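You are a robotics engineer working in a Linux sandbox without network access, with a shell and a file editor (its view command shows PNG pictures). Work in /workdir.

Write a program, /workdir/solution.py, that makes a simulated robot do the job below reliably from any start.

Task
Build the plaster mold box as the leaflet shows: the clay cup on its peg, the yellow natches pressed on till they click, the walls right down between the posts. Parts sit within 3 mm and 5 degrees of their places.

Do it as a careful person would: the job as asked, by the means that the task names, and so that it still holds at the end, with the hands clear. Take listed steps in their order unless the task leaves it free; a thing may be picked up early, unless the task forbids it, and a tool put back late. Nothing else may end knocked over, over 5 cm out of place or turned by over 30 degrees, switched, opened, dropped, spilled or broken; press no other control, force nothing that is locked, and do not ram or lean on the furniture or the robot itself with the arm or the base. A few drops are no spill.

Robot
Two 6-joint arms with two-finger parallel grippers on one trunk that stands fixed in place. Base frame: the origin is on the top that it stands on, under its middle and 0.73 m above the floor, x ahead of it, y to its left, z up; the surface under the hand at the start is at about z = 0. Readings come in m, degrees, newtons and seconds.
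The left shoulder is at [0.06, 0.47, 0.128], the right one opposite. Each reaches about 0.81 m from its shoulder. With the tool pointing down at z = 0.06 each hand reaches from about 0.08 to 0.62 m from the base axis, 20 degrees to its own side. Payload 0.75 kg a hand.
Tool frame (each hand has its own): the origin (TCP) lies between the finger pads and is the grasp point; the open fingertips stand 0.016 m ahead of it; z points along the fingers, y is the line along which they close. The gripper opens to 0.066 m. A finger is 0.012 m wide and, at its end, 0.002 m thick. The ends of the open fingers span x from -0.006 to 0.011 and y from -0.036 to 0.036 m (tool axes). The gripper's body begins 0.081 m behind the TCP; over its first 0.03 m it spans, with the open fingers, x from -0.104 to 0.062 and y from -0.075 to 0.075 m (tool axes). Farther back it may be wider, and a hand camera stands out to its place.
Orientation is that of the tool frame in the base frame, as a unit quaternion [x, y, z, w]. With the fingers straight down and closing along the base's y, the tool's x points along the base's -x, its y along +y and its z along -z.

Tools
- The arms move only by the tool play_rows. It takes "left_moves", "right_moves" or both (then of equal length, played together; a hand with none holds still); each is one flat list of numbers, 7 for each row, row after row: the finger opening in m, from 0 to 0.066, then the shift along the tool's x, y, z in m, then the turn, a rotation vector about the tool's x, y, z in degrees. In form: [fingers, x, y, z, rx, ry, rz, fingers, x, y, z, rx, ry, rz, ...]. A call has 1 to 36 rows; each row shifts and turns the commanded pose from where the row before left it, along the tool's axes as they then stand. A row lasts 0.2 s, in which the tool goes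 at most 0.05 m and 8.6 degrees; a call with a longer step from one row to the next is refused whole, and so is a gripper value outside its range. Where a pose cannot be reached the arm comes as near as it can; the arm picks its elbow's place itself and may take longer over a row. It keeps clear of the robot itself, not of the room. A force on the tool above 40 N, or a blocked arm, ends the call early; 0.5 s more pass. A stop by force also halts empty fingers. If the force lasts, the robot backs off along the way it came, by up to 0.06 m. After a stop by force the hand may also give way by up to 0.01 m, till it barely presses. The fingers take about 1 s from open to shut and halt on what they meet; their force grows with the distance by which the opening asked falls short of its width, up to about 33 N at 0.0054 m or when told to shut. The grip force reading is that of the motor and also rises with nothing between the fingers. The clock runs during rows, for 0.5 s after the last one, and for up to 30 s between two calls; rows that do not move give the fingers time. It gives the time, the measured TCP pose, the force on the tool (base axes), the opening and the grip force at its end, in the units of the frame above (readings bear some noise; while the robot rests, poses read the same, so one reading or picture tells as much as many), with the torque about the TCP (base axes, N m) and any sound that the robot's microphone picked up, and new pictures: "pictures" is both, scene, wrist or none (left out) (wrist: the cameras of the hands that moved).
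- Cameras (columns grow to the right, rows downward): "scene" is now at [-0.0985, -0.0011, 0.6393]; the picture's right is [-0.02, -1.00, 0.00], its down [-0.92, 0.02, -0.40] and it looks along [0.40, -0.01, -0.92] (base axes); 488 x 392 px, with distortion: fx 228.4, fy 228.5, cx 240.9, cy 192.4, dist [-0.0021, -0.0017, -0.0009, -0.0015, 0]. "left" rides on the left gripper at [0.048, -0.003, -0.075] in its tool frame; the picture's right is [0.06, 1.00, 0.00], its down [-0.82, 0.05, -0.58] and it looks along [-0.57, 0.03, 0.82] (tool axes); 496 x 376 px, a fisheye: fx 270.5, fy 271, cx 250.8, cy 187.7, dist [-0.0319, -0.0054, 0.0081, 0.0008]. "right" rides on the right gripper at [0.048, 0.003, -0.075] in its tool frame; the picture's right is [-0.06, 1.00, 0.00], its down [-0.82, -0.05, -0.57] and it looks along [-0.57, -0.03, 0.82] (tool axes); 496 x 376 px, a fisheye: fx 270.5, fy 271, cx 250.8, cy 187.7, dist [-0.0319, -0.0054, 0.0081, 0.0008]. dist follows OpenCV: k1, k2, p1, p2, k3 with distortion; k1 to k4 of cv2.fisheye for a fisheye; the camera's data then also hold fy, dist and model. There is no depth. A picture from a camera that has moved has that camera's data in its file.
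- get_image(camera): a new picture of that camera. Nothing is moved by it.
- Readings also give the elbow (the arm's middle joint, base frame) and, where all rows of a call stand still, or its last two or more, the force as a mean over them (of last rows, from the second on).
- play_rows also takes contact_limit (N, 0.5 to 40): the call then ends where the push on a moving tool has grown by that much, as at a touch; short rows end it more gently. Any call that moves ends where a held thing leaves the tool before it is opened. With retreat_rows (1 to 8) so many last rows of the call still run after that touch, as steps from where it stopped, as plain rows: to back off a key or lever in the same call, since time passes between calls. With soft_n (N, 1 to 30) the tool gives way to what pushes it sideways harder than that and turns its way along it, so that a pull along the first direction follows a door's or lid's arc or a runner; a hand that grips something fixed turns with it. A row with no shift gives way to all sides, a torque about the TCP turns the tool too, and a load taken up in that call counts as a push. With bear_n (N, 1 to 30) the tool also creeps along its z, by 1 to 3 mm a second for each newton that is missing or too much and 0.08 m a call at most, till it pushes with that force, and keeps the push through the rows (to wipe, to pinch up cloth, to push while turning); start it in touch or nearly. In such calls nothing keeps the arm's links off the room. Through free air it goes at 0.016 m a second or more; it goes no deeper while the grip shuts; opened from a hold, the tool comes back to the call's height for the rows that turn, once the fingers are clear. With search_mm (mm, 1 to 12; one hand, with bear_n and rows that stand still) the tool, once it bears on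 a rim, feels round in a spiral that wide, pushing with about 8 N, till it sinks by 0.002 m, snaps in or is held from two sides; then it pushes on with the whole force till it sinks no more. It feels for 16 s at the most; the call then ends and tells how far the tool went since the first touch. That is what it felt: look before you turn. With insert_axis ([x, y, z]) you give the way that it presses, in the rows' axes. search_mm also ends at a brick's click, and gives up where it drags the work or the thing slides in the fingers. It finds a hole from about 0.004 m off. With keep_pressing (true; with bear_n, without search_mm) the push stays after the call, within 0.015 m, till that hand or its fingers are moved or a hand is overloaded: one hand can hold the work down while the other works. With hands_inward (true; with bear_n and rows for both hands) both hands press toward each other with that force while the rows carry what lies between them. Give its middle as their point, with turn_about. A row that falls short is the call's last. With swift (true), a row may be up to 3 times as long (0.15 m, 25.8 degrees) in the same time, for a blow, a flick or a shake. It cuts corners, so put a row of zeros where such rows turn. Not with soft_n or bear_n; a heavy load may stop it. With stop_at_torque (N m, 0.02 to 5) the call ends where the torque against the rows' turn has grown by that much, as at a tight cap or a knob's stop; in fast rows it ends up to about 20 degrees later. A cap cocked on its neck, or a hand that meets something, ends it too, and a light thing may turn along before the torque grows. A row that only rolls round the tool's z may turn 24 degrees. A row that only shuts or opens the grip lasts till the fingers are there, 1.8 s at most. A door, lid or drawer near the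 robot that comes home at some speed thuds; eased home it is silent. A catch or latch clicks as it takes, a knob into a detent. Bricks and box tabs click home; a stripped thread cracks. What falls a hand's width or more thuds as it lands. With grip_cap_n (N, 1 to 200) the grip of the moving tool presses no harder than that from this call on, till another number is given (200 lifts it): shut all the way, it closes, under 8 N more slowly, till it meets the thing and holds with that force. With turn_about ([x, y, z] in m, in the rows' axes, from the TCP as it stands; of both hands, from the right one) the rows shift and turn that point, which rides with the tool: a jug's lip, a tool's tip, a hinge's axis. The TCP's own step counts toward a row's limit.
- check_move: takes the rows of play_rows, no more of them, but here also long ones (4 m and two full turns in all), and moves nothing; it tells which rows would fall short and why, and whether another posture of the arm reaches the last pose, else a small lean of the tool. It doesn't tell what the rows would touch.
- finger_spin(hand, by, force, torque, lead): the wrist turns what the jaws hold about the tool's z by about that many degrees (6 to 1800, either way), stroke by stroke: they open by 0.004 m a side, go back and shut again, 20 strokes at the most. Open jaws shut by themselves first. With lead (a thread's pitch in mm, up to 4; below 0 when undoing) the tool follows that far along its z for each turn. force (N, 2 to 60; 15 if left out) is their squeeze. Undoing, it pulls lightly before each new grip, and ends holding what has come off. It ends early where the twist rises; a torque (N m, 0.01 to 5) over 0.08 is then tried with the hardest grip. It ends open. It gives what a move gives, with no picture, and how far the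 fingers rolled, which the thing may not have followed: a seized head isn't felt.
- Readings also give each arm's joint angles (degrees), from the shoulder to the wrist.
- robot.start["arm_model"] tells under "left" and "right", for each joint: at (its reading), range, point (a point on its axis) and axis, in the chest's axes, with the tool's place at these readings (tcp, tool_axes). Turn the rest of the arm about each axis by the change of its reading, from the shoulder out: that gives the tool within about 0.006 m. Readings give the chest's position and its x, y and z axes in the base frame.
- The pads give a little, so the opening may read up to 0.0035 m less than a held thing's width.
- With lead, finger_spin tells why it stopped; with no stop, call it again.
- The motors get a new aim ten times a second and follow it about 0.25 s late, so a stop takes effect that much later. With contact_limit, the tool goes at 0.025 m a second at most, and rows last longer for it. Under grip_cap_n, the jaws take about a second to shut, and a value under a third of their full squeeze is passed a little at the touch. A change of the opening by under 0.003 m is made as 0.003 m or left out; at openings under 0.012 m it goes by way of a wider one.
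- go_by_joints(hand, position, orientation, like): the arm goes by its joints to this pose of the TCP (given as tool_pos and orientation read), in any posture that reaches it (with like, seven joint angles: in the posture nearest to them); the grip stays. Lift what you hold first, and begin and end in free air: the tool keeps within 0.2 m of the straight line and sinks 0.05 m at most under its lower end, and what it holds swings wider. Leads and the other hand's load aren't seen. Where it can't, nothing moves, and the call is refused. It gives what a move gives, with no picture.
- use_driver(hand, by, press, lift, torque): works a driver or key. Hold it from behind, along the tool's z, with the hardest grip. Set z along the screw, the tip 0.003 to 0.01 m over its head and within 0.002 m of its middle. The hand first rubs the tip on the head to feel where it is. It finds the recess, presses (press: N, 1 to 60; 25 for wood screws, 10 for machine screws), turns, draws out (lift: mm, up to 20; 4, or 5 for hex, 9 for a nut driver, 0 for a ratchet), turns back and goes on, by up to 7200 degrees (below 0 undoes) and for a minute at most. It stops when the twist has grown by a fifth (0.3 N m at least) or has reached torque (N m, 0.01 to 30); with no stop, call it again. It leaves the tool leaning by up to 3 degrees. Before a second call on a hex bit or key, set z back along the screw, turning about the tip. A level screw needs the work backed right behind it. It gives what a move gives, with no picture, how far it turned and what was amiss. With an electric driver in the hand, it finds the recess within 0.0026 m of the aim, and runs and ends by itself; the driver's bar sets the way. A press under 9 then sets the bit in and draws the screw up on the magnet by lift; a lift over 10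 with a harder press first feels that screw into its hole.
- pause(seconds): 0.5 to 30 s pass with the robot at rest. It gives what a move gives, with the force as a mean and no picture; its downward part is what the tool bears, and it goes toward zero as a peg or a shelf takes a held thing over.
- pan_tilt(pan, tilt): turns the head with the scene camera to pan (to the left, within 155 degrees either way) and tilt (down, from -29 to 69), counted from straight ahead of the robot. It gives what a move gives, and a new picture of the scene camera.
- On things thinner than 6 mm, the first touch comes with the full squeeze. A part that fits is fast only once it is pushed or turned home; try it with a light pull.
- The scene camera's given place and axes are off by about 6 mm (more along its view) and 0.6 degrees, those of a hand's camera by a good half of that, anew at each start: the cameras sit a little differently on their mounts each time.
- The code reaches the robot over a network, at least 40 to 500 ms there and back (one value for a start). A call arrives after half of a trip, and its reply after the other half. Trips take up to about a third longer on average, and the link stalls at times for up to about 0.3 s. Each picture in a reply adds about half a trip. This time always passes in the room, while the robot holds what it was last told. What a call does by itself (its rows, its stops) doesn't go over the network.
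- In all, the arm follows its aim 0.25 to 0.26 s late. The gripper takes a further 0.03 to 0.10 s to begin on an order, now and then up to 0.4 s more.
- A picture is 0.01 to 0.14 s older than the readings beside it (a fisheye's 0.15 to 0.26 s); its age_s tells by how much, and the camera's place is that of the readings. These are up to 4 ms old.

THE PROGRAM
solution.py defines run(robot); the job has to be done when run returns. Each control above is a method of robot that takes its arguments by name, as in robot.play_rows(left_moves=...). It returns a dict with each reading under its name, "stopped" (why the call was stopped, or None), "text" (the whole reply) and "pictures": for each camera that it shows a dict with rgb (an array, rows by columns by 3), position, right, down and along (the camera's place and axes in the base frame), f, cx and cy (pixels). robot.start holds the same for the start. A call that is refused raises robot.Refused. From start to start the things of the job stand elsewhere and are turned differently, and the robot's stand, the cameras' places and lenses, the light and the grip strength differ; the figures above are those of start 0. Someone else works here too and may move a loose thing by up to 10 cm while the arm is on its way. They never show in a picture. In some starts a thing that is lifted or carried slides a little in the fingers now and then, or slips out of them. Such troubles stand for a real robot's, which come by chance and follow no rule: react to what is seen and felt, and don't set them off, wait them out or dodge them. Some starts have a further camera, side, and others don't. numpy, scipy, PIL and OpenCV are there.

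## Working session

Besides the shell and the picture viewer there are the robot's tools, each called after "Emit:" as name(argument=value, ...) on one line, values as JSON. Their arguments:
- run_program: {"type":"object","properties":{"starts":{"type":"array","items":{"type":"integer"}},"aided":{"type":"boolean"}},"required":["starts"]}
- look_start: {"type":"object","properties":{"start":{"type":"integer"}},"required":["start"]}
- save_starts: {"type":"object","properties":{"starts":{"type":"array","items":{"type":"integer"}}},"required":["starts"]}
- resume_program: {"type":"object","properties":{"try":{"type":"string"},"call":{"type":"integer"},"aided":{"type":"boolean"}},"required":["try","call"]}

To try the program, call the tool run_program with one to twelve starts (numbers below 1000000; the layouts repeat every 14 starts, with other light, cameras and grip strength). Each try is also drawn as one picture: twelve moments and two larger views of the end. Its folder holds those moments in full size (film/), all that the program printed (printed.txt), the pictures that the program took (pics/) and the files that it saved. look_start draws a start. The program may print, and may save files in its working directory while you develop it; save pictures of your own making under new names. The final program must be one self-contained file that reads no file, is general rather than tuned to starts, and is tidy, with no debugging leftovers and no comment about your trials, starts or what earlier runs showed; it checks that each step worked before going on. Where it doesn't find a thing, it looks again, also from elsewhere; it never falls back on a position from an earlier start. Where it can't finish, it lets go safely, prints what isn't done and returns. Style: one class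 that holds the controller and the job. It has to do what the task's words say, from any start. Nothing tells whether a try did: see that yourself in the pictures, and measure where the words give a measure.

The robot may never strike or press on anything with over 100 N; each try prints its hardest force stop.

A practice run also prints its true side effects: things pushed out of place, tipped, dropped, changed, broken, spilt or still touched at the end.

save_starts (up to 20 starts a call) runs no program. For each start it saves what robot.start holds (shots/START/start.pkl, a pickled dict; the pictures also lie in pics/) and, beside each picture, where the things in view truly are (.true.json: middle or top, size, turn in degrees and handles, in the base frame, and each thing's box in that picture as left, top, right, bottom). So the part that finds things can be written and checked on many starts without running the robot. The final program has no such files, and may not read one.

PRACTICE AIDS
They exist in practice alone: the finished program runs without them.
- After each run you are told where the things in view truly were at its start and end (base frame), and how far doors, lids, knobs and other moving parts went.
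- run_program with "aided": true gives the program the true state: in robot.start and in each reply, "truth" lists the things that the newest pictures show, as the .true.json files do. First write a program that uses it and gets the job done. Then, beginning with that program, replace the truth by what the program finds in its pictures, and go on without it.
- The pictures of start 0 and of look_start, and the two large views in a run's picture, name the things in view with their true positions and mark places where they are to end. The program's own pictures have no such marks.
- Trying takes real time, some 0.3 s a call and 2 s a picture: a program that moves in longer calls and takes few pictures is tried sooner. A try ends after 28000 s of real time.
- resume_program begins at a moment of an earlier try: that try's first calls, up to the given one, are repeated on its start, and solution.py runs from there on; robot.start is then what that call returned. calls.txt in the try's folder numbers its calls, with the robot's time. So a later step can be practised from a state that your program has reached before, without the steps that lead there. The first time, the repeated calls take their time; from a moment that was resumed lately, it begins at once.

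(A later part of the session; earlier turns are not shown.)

View /workdir/v/scenes0.png

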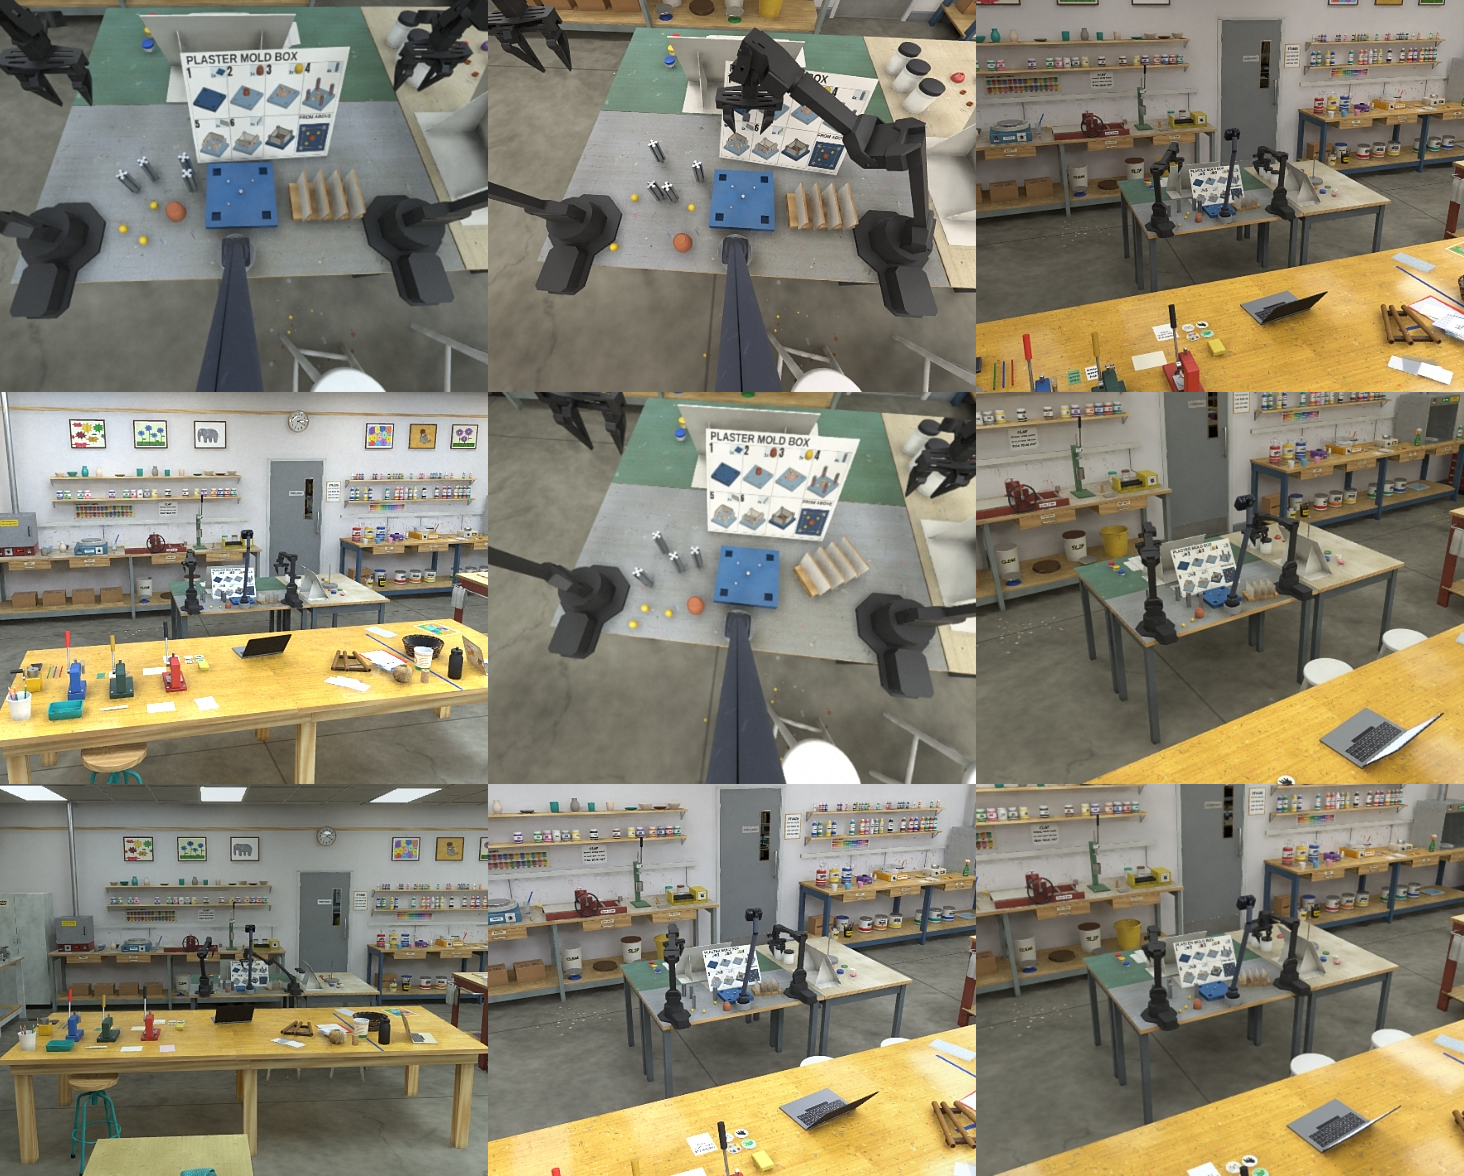

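View /workdir/v/s0.png

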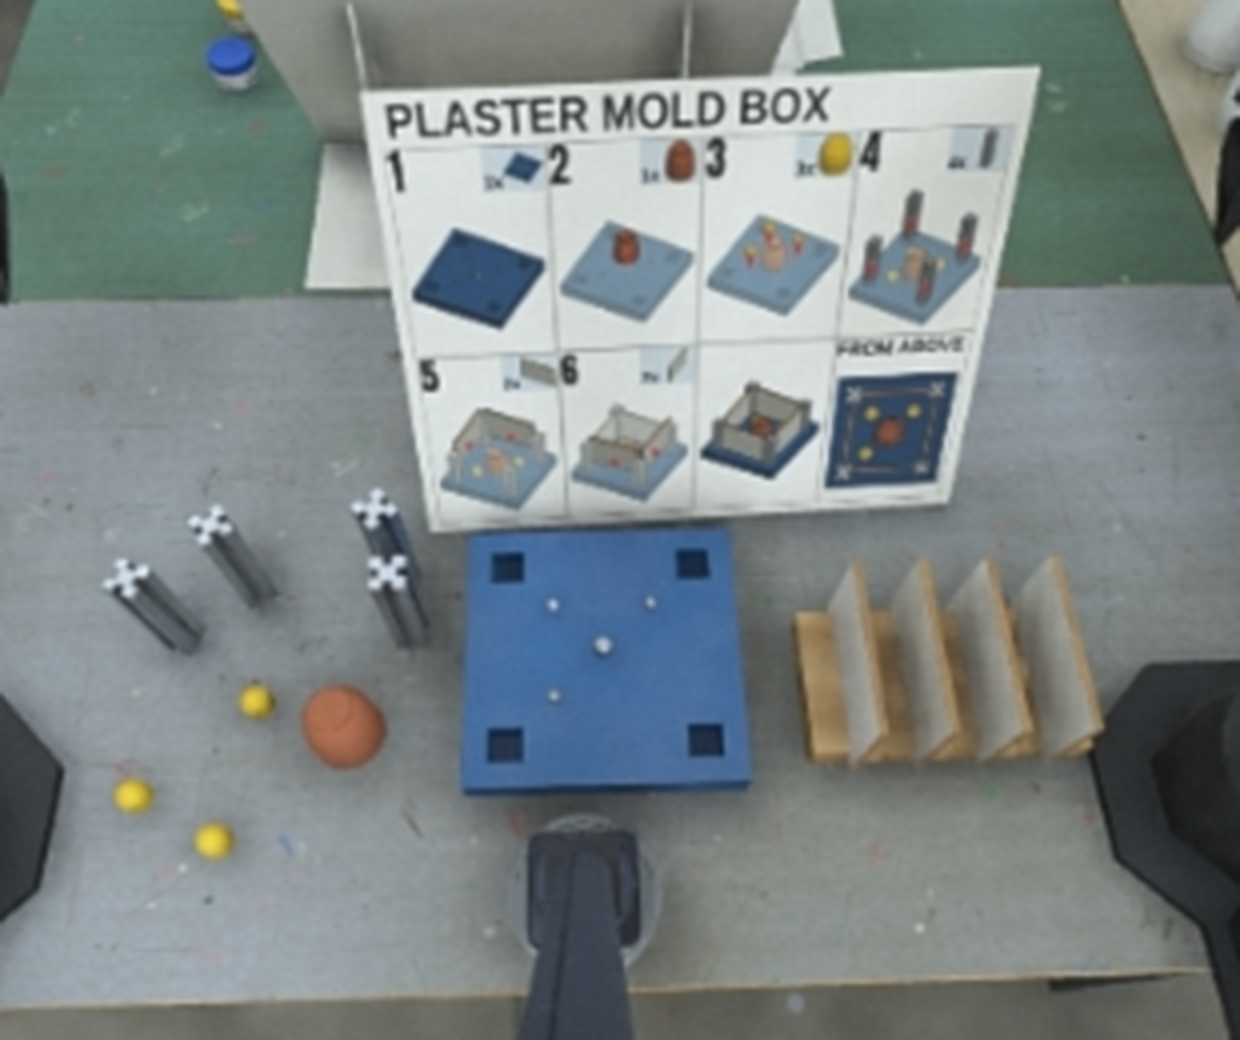

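```bash
cd /workdir; python3 -c "
from PIL import Image
import os,pickle,json
import numpy as np
np.set_printoptions(precision=3,suppress=True,linewidth=200)
ids=[i for i in range(14) if os.path.exists(f'shots/{i}/pics/000_side.png')]
ims=[Image.open(f'shots/{i}/pics/000_side.png') for i in ids]
print(ids,[i.size for i in ims])
W,H=648,520
for k in range(2):
    m=Image.new('RGB',(W*3,H*2))
    for j,im in enumerate(ims[k*6:k*6+6]): m.paste(im,((j%3)*W,(j//3)*H))
    m.save(f'v/sides{k}.png')
for i in range(14):
    d=pickle.load(open(f'shots/{i}/start.pkl','rb'))
    print('=====',i,d['left_tool_pos'],d['right_tool_pos'],d.get('head pan, tilt'), [k for k in d if k not in ('text',)][-5:])
    for c in ('scene','side'):
        if c in d['pictures']:
            p=d['pictures'][c]; print(c,p['position'],p['along'],p['f'])
    th={}
    for c in d['pictures']:
        for t in json.load(open(f'shots/{i}/pics/000_{c}.true.json'))['things']:
            th[(t['name'],tuple(t['centre']))]=t
    for k,t in sorted(th.items()):
        if 'jar' in k[0] or 'totem' in k[0]: continue
        print('  ',t['name'],t['centre'],t['size'],t['yaw'],{a:b for a,b in t.items() if a not in ('name','centre','size','yaw','tilt','foot_top_z','box')})
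"
```

```text
[2, 3, 5, 6, 7, 8, 9, 10, 11, 12, 13] [(648, 520), (648, 520), (648, 520), (648, 520), (648, 520), (648, 520), (648, 520), (648, 520), (648, 520), (648, 520), (648, 520)]
===== 0 [0.3186, 0.358, 0.2464] [0.3955, -0.4704, 0.2033] [-1.0, 66.3] ['chest position', 'chest axes', 'head pan, tilt', 'pictures', 'arm_model']
scene [-0.099 -0.001  0.639] [ 0.403 -0.007 -0.915] 228.4
   clay cup model [0.124, 0.169, 0.027] [0.054, 0.054, 0.053] -74.0 {}
   corner post [0.203, 0.127, 0.049] [0.024, 0.024, 0.098] -87.0 {}
   corner post [0.204, 0.299, 0.049] [0.024, 0.024, 0.098] -111.0 {}
   corner post [0.243, 0.249, 0.049] [0.024, 0.024, 0.098] -60.0 {}
   corner post [0.254, 0.139, 0.049] [0.024, 0.024, 0.098] -51.0 {}
   cottle wall [0.148, -0.33, 0.05] [0.127, 0.006, 0.076] 0.0 {}
   cottle wall [0.148, -0.284, 0.05] [0.127, 0.006, 0.076] 0.0 {}
   cottle wall [0.148, -0.238, 0.05] [0.127, 0.006, 0.076] 0.0 {}
   cottle wall [0.148, -0.192, 0.05] [0.127, 0.006, 0.076] 0.0 {}
   mold box leaflet [0.396, -0.089, 0.133] [0.42, 0.193, 0.265] -88.0 {}
   wall rack [0.148, -0.261, 0.012] [0.198, 0.11, 0.024] -90.0 {}
   yellow natch [0.047, 0.253, 0.01] [0.022, 0.022, 0.02] 85.0 {}
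   yellow natch [0.08, 0.313, 0.01] [0.022, 0.022, 0.02] 88.0 {}
   yellow natch [0.148, 0.236, 0.01] [0.022, 0.022, 0.02] 90.0 {}
===== 1 [0.3673, 0.4625, 0.3201] [0.2887, -0.0062, 0.2176] [3.1, 65.5] ['chest position', 'chest axes', 'head pan, tilt', 'pictures', 'arm_model']
scene [-0.098  0.003  0.64 ] [ 0.415  0.023 -0.91 ] 209.9
   clay cup model [0.022, 0.157, 0.027] [0.054, 0.054, 0.053] -123.0 {}
   corner post [0.166, 0.21, 0.049] [0.024, 0.024, 0.098] -115.0 {}
   corner post [0.17, 0.257, 0.049] [0.024, 0.024, 0.098] -79.0 {}
   corner post [0.246, 0.132, 0.049] [0.024, 0.024, 0.098] -102.0 {}
   corner post [0.317, 0.283, 0.049] [0.024, 0.024, 0.098] -105.0 {}
   cottle wall [0.146, -0.193, 0.05] [0.127, 0.006, 0.076] 2.0 {}
   cottle wall [0.148, -0.239, 0.05] [0.127, 0.006, 0.076] 2.0 {}
   cottle wall [0.149, -0.285, 0.05] [0.127, 0.006, 0.076] 2.0 {}
   cottle wall [0.151, -0.331, 0.05] [0.127, 0.006, 0.076] 2.0 {}
   kit box leaflet [0.648, 0.033, 0.133] [0.42, 0.193, 0.265] 90.0 {}
   mold board [0.174, -0.017, 0.02] [0.2, 0.2, 0.04] -90.0 {}
   mold box leaflet [0.41, -0.146, 0.133] [0.42, 0.193, 0.265] -97.0 {}
   wall rack [0.148, -0.262, 0.012] [0.198, 0.11, 0.024] -88.0 {}
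   yellow natch [-0.003, 0.361, 0.01] [0.022, 0.022, 0.02] 96.0 {}
   yellow natch [0.137, 0.147, 0.01] [0.022, 0.022, 0.02] 116.0 {}
   yellow natch [0.16, 0.34, 0.01] [0.022, 0.022, 0.02] 102.0 {}
===== 2 [0.3031, 0.2887, 0.3198] [0.3952, -0.4698, 0.2032] None ['right_elbow', 'chest position', 'chest axes', 'pictures', 'arm_model']
scene [-3.349  1.286  1.553] [ 0.879 -0.32  -0.354] 533.9
side [ 1.476 -0.505  1.551] [-0.677  0.271 -0.684] 701.3
   clay cup model [0.056, 0.183, 0.027] [0.054, 0.054, 0.053] -79.0 {}
   corner post [0.21, 0.362, 0.049] [0.024, 0.024, 0.098] -97.0 {}
   corner post [0.219, 0.119, 0.049] [0.024, 0.024, 0.098] -69.0 {}
   corner post [0.265, 0.149, 0.049] [0.024, 0.024, 0.098] -76.0 {}
   corner post [0.268, 0.269, 0.049] [0.024, 0.024, 0.098] -88.0 {}
   cottle wall [0.194, -0.18, 0.05] [0.127, 0.006, 0.076] 1.0 {}
   cottle wall [0.195, -0.272, 0.05] [0.127, 0.006, 0.076] 1.0 {}
   cottle wall [0.195, -0.226, 0.05] [0.127, 0.006, 0.076] 1.0 {}
   cottle wall [0.196, -0.318, 0.05] [0.127, 0.006, 0.076] 1.0 {}
   mold box leaflet [0.408, -0.083, 0.133] [0.42, 0.193, 0.265] -91.0 {}
   wall rack [0.195, -0.249, 0.012] [0.198, 0.11, 0.024] -89.0 {}
   yellow natch [0.019, 0.339, 0.01] [0.022, 0.022, 0.02] 124.0 {}
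   yellow natch [0.133, 0.258, 0.01] [0.022, 0.022, 0.02] 105.0 {}
   yellow natch [0.205, 0.218, 0.01] [0.022, 0.022, 0.02] 111.0 {}
===== 3 [0.3538, 0.4475, 0.2741] [0.3958, -0.4695, 0.2034] None ['right_elbow', 'chest position', 'chest axes', 'pictures', 'arm_model']
scene [-4.552  1.057  1.348] [ 0.947 -0.214 -0.238] 533.9
side [-0.674  2.116  1.515] [ 0.317 -0.79  -0.524] 701.3
   clay cup model [0.006, 0.148, 0.027] [0.054, 0.054, 0.053] -65.0 {}
   corner post [0.201, 0.142, 0.049] [0.024, 0.024, 0.098] -55.0 {}
   corner post [0.247, 0.33, 0.049] [0.024, 0.024, 0.098] -91.0 {}
   corner post [0.254, 0.15, 0.049] [0.024, 0.024, 0.098] -59.0 {}
   corner post [0.33, 0.337, 0.049] [0.024, 0.024, 0.098] -84.0 {}
   cottle wall [0.089, -0.189, 0.05] [0.127, 0.006, 0.076] 10.0 {}
   cottle wall [0.097, -0.235, 0.05] [0.127, 0.006, 0.076] 10.0 {}
   cottle wall [0.105, -0.28, 0.05] [0.127, 0.006, 0.076] 10.0 {}
   cottle wall [0.113, -0.325, 0.05] [0.127, 0.006, 0.076] 10.0 {}
   wall rack [0.101, -0.257, 0.012] [0.198, 0.11, 0.024] -80.0 {}
   yellow natch [0.027, 0.213, 0.01] [0.022, 0.022, 0.02] 81.0 {}
   yellow natch [0.044, 0.298, 0.01] [0.022, 0.022, 0.02] 59.0 {}
   yellow natch [0.195, 0.426, 0.01] [0.022, 0.022, 0.02] 103.0 {}
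===== 4 [0.312, 0.3299, 0.3308] [0.3951, -0.4693, 0.2032] [5.8, 68.8] ['chest position', 'chest axes', 'head pan, tilt', 'pictures', 'arm_model']
scene [-0.102  0.006  0.637] [ 0.36   0.036 -0.932] 201.0
   clay cup model [0.055, 0.137, 0.027] [0.054, 0.054, 0.053] -109.0 {}
   corner post [0.116, 0.306, 0.049] [0.024, 0.024, 0.098] -104.0 {}
   corner post [0.179, 0.212, 0.049] [0.024, 0.024, 0.098] -65.0 {}
   corner post [0.205, 0.152, 0.049] [0.024, 0.024, 0.098] -81.0 {}
   corner post [0.246, 0.282, 0.049] [0.024, 0.024, 0.098] -65.0 {}
   cottle wall [0.187, -0.224, 0.05] [0.127, 0.006, 0.076] 31.0 {}
   cottle wall [0.211, -0.263, 0.05] [0.127, 0.006, 0.076] 31.0 {}
   cottle wall [0.234, -0.303, 0.05] [0.127, 0.006, 0.076] 31.0 {}
   cottle wall [0.258, -0.342, 0.05] [0.127, 0.006, 0.076] 31.0 {}
   mold box leaflet [0.441, -0.067, 0.133] [0.42, 0.193, 0.265] -90.0 {}
   wall rack [0.222, -0.283, 0.012] [0.198, 0.11, 0.024] -59.0 {}
   yellow natch [-0.022, 0.32, 0.01] [0.022, 0.022, 0.02] 73.0 {}
   yellow natch [0.024, 0.218, 0.01] [0.022, 0.022, 0.02] 62.0 {}
   yellow natch [0.031, 0.297, 0.01] [0.022, 0.022, 0.02] 59.0 {}
===== 5 [0.3322, 0.3563, 0.2981] [0.3955, -0.4694, 0.2036] None ['right_elbow', 'chest position', 'chest axes', 'pictures', 'arm_model']
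scene [-2.324  1.527  1.46 ] [ 0.775 -0.471 -0.421] 533.9
side [-4.134  1.138  1.504] [ 0.925 -0.243 -0.293] 701.3
   clay cup model [0.042, 0.198, 0.027] [0.054, 0.054, 0.053] -104.0 {}
   corner post [0.133, 0.134, 0.049] [0.024, 0.024, 0.098] -120.0 {}
   corner post [0.184, 0.188, 0.049] [0.024, 0.024, 0.098] -102.0 {}
   corner post [0.292, 0.205, 0.049] [0.024, 0.024, 0.098] -52.0 {}
   corner post [0.35, 0.37, 0.049] [0.024, 0.024, 0.098] -70.0 {}
   cottle wall [0.047, -0.319, 0.05] [0.127, 0.006, 0.076] -15.0 {}
   cottle wall [0.059, -0.274, 0.05] [0.127, 0.006, 0.076] -15.0 {}
   cottle wall [0.071, -0.23, 0.05] [0.127, 0.006, 0.076] -15.0 {}
   cottle wall [0.083, -0.185, 0.05] [0.127, 0.006, 0.076] -15.0 {}
   mold box leaflet [0.397, -0.05, 0.133] [0.42, 0.193, 0.265] -91.0 {}
   wall rack [0.065, -0.252, 0.012] [0.198, 0.11, 0.024] -105.0 {}
   yellow natch [0.202, 0.367, 0.01] [0.022, 0.022, 0.02] 62.0 {}
===== 6 [0.2749, 0.422, 0.3466] [0.2884, 0.0073, 0.2171] None ['right_elbow', 'chest position', 'chest axes', 'pictures', 'arm_model']
scene [-5.433  0.417  1.19 ] [ 0.982 -0.067 -0.179] 533.9
side [1.583 0.218 1.088] [-0.841 -0.104 -0.531] 701.3
   clay cup model [0.07, 0.225, 0.027] [0.054, 0.054, 0.053] -112.0 {}
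   corner post [0.154, 0.172, 0.049] [0.024, 0.024, 0.098] -122.0 {}
   corner post [0.209, 0.393, 0.049] [0.024, 0.024, 0.098] -107.0 {}
   corner post [0.229, 0.257, 0.049] [0.024, 0.024, 0.098] -124.0 {}
   corner post [0.36, 0.312, 0.049] [0.024, 0.024, 0.098] -85.0 {}
   cottle wall [0.155, -0.22, 0.05] [0.127, 0.006, 0.076] 17.0 {}
   cottle wall [0.168, -0.264, 0.05] [0.127, 0.006, 0.076] 17.0 {}
   cottle wall [0.181, -0.309, 0.05] [0.127, 0.006, 0.076] 17.0 {}
   cottle wall [0.194, -0.353, 0.05] [0.127, 0.006, 0.076] 17.0 {}
   kit box leaflet [0.648, 0.083, 0.133] [0.42, 0.193, 0.265] 90.0 {}
   mold board [0.174, 0.033, 0.02] [0.2, 0.2, 0.04] -90.0 {}
   mold box leaflet [0.439, -0.032, 0.133] [0.42, 0.193, 0.265] -90.0 {}
   wall rack [0.175, -0.287, 0.012] [0.198, 0.11, 0.024] -73.0 {}
   yellow natch [-0.006, 0.362, 0.01] [0.022, 0.022, 0.02] 92.0 {}
   yellow natch [-0.004, 0.32, 0.01] [0.022, 0.022, 0.02] 91.0 {}
   yellow natch [0.172, 0.342, 0.01] [0.022, 0.022, 0.02] 122.0 {}
===== 7 [0.3174, 0.3665, 0.3262] [0.3955, -0.4692, 0.2036] None ['right_elbow', 'chest position', 'chest axes', 'pictures', 'arm_model']
scene [-2.974  1.422  1.54 ] [ 0.845 -0.38  -0.378] 533.9
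side [-4.702  0.801  1.541] [ 0.95  -0.159 -0.27 ] 701.3
   clay cup model [0.013, 0.114, 0.027] [0.054, 0.054, 0.053] -115.0 {}
   corner post [0.124, 0.307, 0.049] [0.024, 0.024, 0.098] -105.0 {}
   corner post [0.19, 0.125, 0.049] [0.024, 0.024, 0.098] -66.0 {}
   corner post [0.278, 0.267, 0.049] [0.024, 0.024, 0.098] -124.0 {}
   corner post [0.332, 0.306, 0.049] [0.024, 0.024, 0.098] -51.0 {}
   cottle wall [0.155, -0.335, 0.05] [0.127, 0.006, 0.076] -11.0 {}
   cottle wall [0.164, -0.29, 0.05] [0.127, 0.006, 0.076] -11.0 {}
   cottle wall [0.173, -0.245, 0.05] [0.127, 0.006, 0.076] -11.0 {}
   cottle wall [0.182, -0.2, 0.05] [0.127, 0.006, 0.076] -11.0 {}
   mold box leaflet [0.431, -0.106, 0.133] [0.42, 0.193, 0.265] -90.0 {}
   wall rack [0.168, -0.267, 0.012] [0.198, 0.11, 0.024] -101.0 {}
   yellow natch [0.029, 0.273, 0.01] [0.022, 0.022, 0.02] 126.0 {}
   yellow natch [0.076, 0.337, 0.01] [0.022, 0.022, 0.02] 123.0 {}
   yellow natch [0.126, 0.152, 0.01] [0.022, 0.022, 0.02] 99.0 {}
===== 8 [0.3335, 0.3754, 0.2407] [0.3956, -0.4695, 0.2038] None ['right_elbow', 'chest position', 'chest axes', 'pictures', 'arm_model']
scene [-2.555  1.504  1.521] [ 0.805 -0.429 -0.41 ] 533.9
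side [-4.327  1.043  1.521] [ 0.934 -0.215 -0.285] 701.3
   clay cup model [0.037, 0.226, 0.027] [0.054, 0.054, 0.053] -59.0 {}
   corner post [0.169, 0.169, 0.049] [0.024, 0.024, 0.098] -99.0 {}
   corner post [0.236, 0.32, 0.049] [0.024, 0.024, 0.098] -99.0 {}
   corner post [0.284, 0.406, 0.049] [0.024, 0.024, 0.098] -52.0 {}
   corner post [0.313, 0.29, 0.049] [0.024, 0.024, 0.098] -100.0 {}
   cottle wall [0.159, -0.341, 0.05] [0.127, 0.006, 0.076] -20.0 {}
   cottle wall [0.175, -0.298, 0.05] [0.127, 0.006, 0.076] -20.0 {}
   cottle wall [0.191, -0.254, 0.05] [0.127, 0.006, 0.076] -20.0 {}
   cottle wall [0.206, -0.211, 0.05] [0.127, 0.006, 0.076] -20.0 {}
   mold board [0.174, 0.033, 0.02] [0.2, 0.2, 0.04] -90.0 {}
   mold box leaflet [0.41, -0.023, 0.133] [0.42, 0.193, 0.265] -94.0 {}
   wall rack [0.183, -0.276, 0.012] [0.198, 0.11, 0.024] -110.0 {}
   yellow natch [0.169, 0.217, 0.01] [0.022, 0.022, 0.02] 76.0 {}
===== 9 [0.2644, 0.3247, 0.3282] [0.3954, -0.4695, 0.2035] None ['right_elbow', 'chest position', 'chest axes', 'pictures', 'arm_model']
scene [-4.092  1.152  1.105] [ 0.943 -0.257 -0.21 ] 533.9
side [-5.88   0.374  1.115] [ 0.986 -0.067 -0.156] 701.3
   clay cup model [0.142, 0.244, 0.027] [0.054, 0.054, 0.053] -82.0 {}
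   corner post [0.155, 0.125, 0.049] [0.024, 0.024, 0.098] -89.0 {}
   corner post [0.244, 0.332, 0.049] [0.024, 0.024, 0.098] -89.0 {}
   corner post [0.347, 0.253, 0.049] [0.024, 0.024, 0.098] -66.0 {}
   corner post [0.368, 0.153, 0.049] [0.024, 0.024, 0.098] -108.0 {}
   cottle wall [0.231, -0.359, 0.05] [0.127, 0.006, 0.076] -3.0 {}
   cottle wall [0.234, -0.313, 0.05] [0.127, 0.006, 0.076] -3.0 {}
   cottle wall [0.236, -0.267, 0.05] [0.127, 0.006, 0.076] -3.0 {}
   cottle wall [0.239, -0.221, 0.05] [0.127, 0.006, 0.076] -3.0 {}
   mold box leaflet [0.432, -0.146, 0.133] [0.42, 0.193, 0.265] -89.0 {}
   wall rack [0.235, -0.29, 0.012] [0.198, 0.11, 0.024] -93.0 {}
   yellow natch [0.015, 0.292, 0.01] [0.022, 0.022, 0.02] 114.0 {}
   yellow natch [0.124, 0.35, 0.01] [0.022, 0.022, 0.02] 113.0 {}
   yellow natch [0.181, 0.362, 0.01] [0.022, 0.022, 0.02] 83.0 {}
===== 10 [0.3077, 0.4678, 0.2545] [0.3957, -0.4706, 0.2035] None ['right_elbow', 'chest position', 'chest axes', 'pictures', 'arm_model']
scene [-3.12   1.51   1.482] [ 0.861 -0.373 -0.346] 533.9
side [-1.19   1.803  1.57 ] [ 0.522 -0.666 -0.532] 701.3
   clay cup model [0.04, 0.186, 0.027] [0.054, 0.054, 0.053] -59.0 {}
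   corner post [0.197, 0.35, 0.049] [0.024, 0.024, 0.098] -106.0 {}
   corner post [0.201, 0.159, 0.049] [0.024, 0.024, 0.098] -84.0 {}
   corner post [0.258, 0.309, 0.049] [0.024, 0.024, 0.098] -53.0 {}
   corner post [0.314, 0.199, 0.049] [0.024, 0.024, 0.098] -121.0 {}
   cottle wall [0.134, -0.216, 0.05] [0.127, 0.006, 0.076] 32.0 {}
   cottle wall [0.158, -0.255, 0.05] [0.127, 0.006, 0.076] 32.0 {}
   cottle wall [0.183, -0.294, 0.05] [0.127, 0.006, 0.076] 32.0 {}
   cottle wall [0.207, -0.333, 0.05] [0.127, 0.006, 0.076] 32.0 {}
   mold box leaflet [0.404, -0.1, 0.133] [0.42, 0.193, 0.265] -95.0 {}
   wall rack [0.171, -0.274, 0.012] [0.198, 0.11, 0.024] -58.0 {}
   yellow natch [0.089, 0.298, 0.01] [0.022, 0.022, 0.02] 96.0 {}
   yellow natch [0.159, 0.209, 0.01] [0.022, 0.022, 0.02] 103.0 {}
   yellow natch [0.175, 0.302, 0.01] [0.022, 0.022, 0.02] 91.0 {}
===== 11 [0.2786, 0.3463, 0.294] [0.3956, -0.4697, 0.2034] None ['right_elbow', 'chest position', 'chest axes', 'pictures', 'arm_model']
scene [-1.792  1.503  1.458] [ 0.701 -0.527 -0.48 ] 533.9
side [-5.263  0.473  1.46 ] [ 0.968 -0.087 -0.235] 701.3
   clay cup model [0.036, 0.144, 0.027] [0.054, 0.054, 0.053] -97.0 {}
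   corner post [0.178, 0.347, 0.049] [0.024, 0.024, 0.098] -102.0 {}
   corner post [0.185, 0.131, 0.049] [0.024, 0.024, 0.098] -112.0 {}
   corner post [0.287, 0.408, 0.049] [0.024, 0.024, 0.098] -119.0 {}
   corner post [0.364, 0.219, 0.049] [0.024, 0.024, 0.098] -112.0 {}
   cottle wall [0.093, -0.187, 0.05] [0.127, 0.006, 0.076] 21.0 {}
   cottle wall [0.11, -0.23, 0.05] [0.127, 0.006, 0.076] 21.0 {}
   cottle wall [0.126, -0.273, 0.05] [0.127, 0.006, 0.076] 21.0 {}
   cottle wall [0.143, -0.316, 0.05] [0.127, 0.006, 0.076] 21.0 {}
   mold box leaflet [0.405, -0.069, 0.133] [0.42, 0.193, 0.265] -95.0 {}
   wall rack [0.118, -0.251, 0.012] [0.198, 0.11, 0.024] -69.0 {}
   yellow natch [0.118, 0.313, 0.01] [0.022, 0.022, 0.02] 64.0 {}
   yellow natch [0.194, 0.254, 0.01] [0.022, 0.022, 0.02] 116.0 {}
===== 12 [0.3317, 0.488, 0.3012] [0.3955, -0.4694, 0.2035] None ['right_elbow', 'chest position', 'chest axes', 'pictures', 'arm_model']
scene [0.778 0.469 1.583] [-0.398 -0.245 -0.884] 533.9
side [-4.443  1.064  1.587] [ 0.935 -0.203 -0.292] 701.3
   clay cup model [0.13, 0.201, 0.027] [0.054, 0.054, 0.053] -102.0 {}
   corner post [0.213, 0.348, 0.049] [0.024, 0.024, 0.098] -96.0 {}
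   corner post [0.241, 0.26, 0.049] [0.024, 0.024, 0.098] -114.0 {}
   corner post [0.25, 0.209, 0.049] [0.024, 0.024, 0.098] -114.0 {}
   corner post [0.32, 0.43, 0.049] [0.024, 0.024, 0.098] -68.0 {}
   cottle wall [0.109, -0.324, 0.05] [0.127, 0.006, 0.076] -37.0 {}
   cottle wall [0.137, -0.287, 0.05] [0.127, 0.006, 0.076] -37.0 {}
   cottle wall [0.165, -0.251, 0.05] [0.127, 0.006, 0.076] -37.0 {}
   cottle wall [0.192, -0.214, 0.05] [0.127, 0.006, 0.076] -37.0 {}
   wall rack [0.151, -0.269, 0.012] [0.198, 0.11, 0.024] -127.0 {}
   yellow natch [-0.02, 0.334, 0.01] [0.022, 0.022, 0.02] 123.0 {}
   yellow natch [0.021, 0.199, 0.01] [0.022, 0.022, 0.02] 93.0 {}
   yellow natch [0.154, 0.345, 0.01] [0.022, 0.022, 0.02] 102.0 {}
===== 13 [0.3387, 0.245, 0.2439] [0.3477, -0.0573, 0.2172] None ['right_elbow', 'chest position', 'chest axes', 'pictures', 'arm_model']
scene [-2.937  1.452  1.114] [ 0.871 -0.41  -0.271] 533.9
side [-4.684  0.851  1.114] [ 0.967 -0.171 -0.188] 701.3
   clay cup model [-0.001, 0.115, 0.027] [0.054, 0.054, 0.053] -79.0 {}
   corner post [0.215, 0.138, 0.049] [0.024, 0.024, 0.098] -79.0 {}
   corner post [0.225, 0.318, 0.049] [0.024, 0.024, 0.098] -109.0 {}
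   corner post [0.232, 0.232, 0.049] [0.024, 0.024, 0.098] -101.0 {}
   corner post [0.295, 0.184, 0.049] [0.024, 0.024, 0.098] -73.0 {}
   cottle wall [0.184, -0.212, 0.05] [0.127, 0.006, 0.076] 4.0 {}
   cottle wall [0.187, -0.258, 0.05] [0.127, 0.006, 0.076] 4.0 {}
   cottle wall [0.19, -0.303, 0.05] [0.127, 0.006, 0.076] 4.0 {}
   cottle wall [0.193, -0.349, 0.05] [0.127, 0.006, 0.076] 4.0 {}
   kit box leaflet [0.648, 0.033, 0.133] [0.42, 0.193, 0.265] 90.0 {}
   mold board [0.174, -0.017, 0.02] [0.2, 0.2, 0.04] -90.0 {}
   mold box leaflet [0.42, -0.131, 0.133] [0.42, 0.193, 0.265] -90.0 {}
   wall rack [0.189, -0.28, 0.012] [0.198, 0.11, 0.024] -86.0 {}
   yellow natch [0.134, 0.234, 0.01] [0.022, 0.022, 0.02] 122.0 {}
   yellow natch [0.161, 0.297, 0.01] [0.022, 0.022, 0.02] 53.0 {}
```

View /workdir/v/scenes1.png

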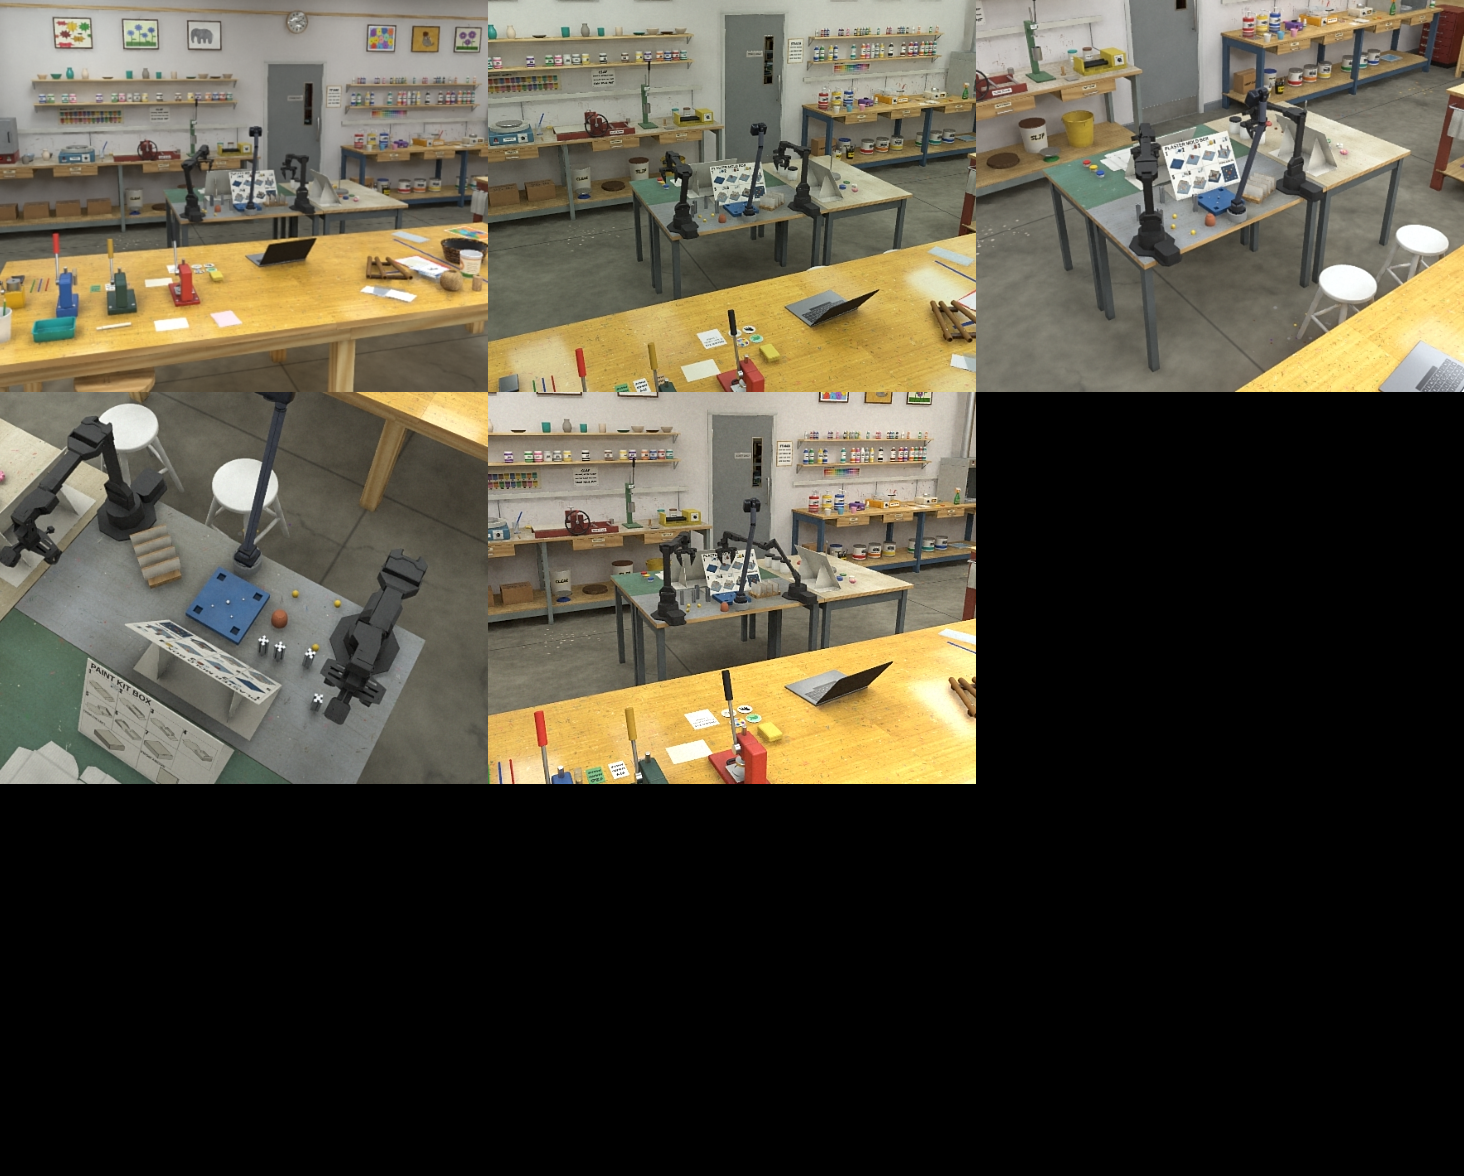

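View /workdir/v/sides0.png

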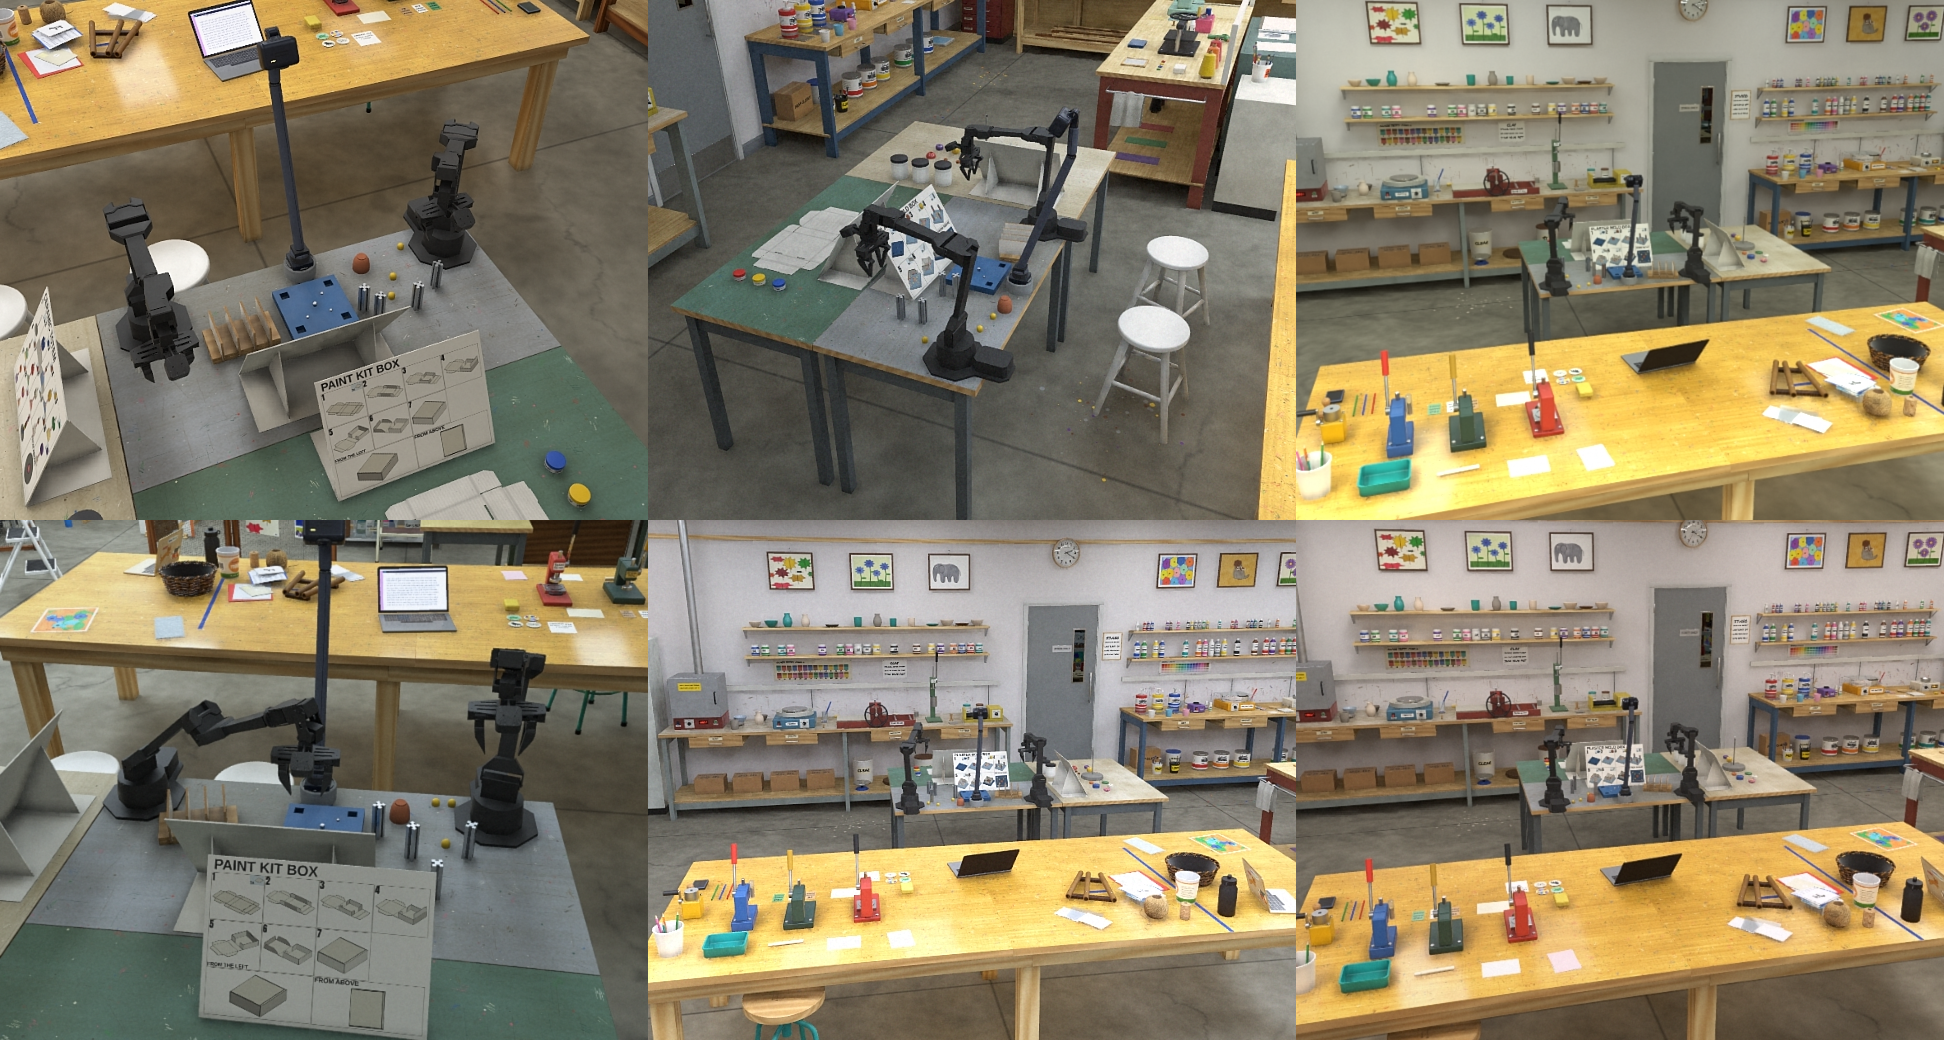

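```bash
cd /workdir; cat > solution.py <<'EOF'
import numpy as np, pickle, os, sys, time
from scipy.spatial.transform import Rotation as Rot
np.set_printoptions(precision=4,suppress=True,linewidth=200)
def down(yaw, pitch=0.0):
    return Rot.from_euler('z',yaw,degrees=True)*Rot.from_euler('y',-pitch,degrees=True)*Rot.from_quat([0,1,0,0])
class X:
    def __init__(s,robot):
        s.r=robot; s.last=robot.start; s.log=[robot.start]
        s.cmd={h:(np.array(s.last[h+'_tool_pos']),Rot.from_quat(s.last[h+'_orientation'])) for h in('left','right')}
    def go(s,h,p,R,w=0.066,pic=None,step=0.03,hold=2):
        p0,R0=s.cmd[h]; p=np.array(p,float)
        rv=(R0.inv()*R).as_rotvec()
        n=int(max(1,np.ceil(np.linalg.norm(p-p0)/step),np.ceil(np.degrees(np.linalg.norm(rv))/8)))
        rows=[]
        for i in range(n):
            Ri=R0*Rot.from_rotvec(rv*i/n)
            rows+= [w,*Ri.inv().apply((p-p0)/n),*np.degrees(rv/n)]
        rows+=[w,0,0,0,0,0,0]*hold
        kw={h+'_moves':[float(x) for x in rows]}
        if pic: kw['pictures']=pic
        o=s.r.play_rows(**kw); s.last=o; s.log.append(o); s.cmd[h]=(p,R)
        e=np.degrees((Rot.from_quat(o[h+'_orientation'])*R.inv()).as_rotvec())
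        print(h,p,'err',np.array(o[h+'_tool_pos'])-p,e,o['stopped'],o[h+'_contact_force'],o[h+'_joint angles'],o['time_s'])
        return o
def run(robot):
    print(os.getcwd(),os.listdir('.'),sys.version, [m for m in dir(robot) if not m.startswith('_')])
    x=X(robot)
    L='left';Rr='right'
    o=x.go(L,[0.25,0.30,0.25],down(-45),pic='wrist'); print(o['text']); print(o.keys()); print(o.get('truth'))
    x.go(L,[0.16,0.25,0.25],down(-90,-20),pic='wrist')
    x.go(L,[0.17,0.10,0.22],down(-90,-20),pic='wrist')
    x.go(L,[0.17,0.0,0.16],down(-90,0),pic='wrist')
    x.go(L,[0.17,0.0,0.10],down(-90,0),pic='wrist')
    x.go(L,[0.17,0.0,0.20],down(-45,0),pic='wrist')
    x.go(L,[0.20,-0.05,0.20],down(0,15),pic='wrist')
    x.go(L,[0.20,0.13,0.20],down(0,0),pic='wrist')
    x.go(L,[0.203,0.127,0.13],down(0,0),pic='wrist')
    x.go(L,[0.124,0.169,0.15],down(-60,0),pic='wrist')
    x.go(L,[0.08,0.26,0.15],down(-90,0),pic='wrist')
    x.go(L,[0.047,0.253,0.06],down(-90,0),pic='wrist')
    x.go(L,[0.047,0.253,0.2],down(-90,0))
    x.go(L,[0.3,0.4,0.25],down(0,0))
    x.go(Rr,[0.2,-0.28,0.25],down(45,0),pic='wrist')
    x.go(Rr,[0.148,-0.24,0.2],down(90,-10),pic='wrist')
    x.go(Rr,[0.148,-0.192,0.13],down(0,0),pic='wrist')
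    x.go(Rr,[0.148,-0.192,0.2],down(0,0))
    x.go(Rr,[0.17,0.0,0.2],down(90,0),pic='wrist')
    o=robot.check_move(right_moves=[0.066,0,0,0.05,0,0,0]); print(o)
    pickle.dump(x.log,open('log.pkl','wb'))
EOF
```

```text
(no output)
```

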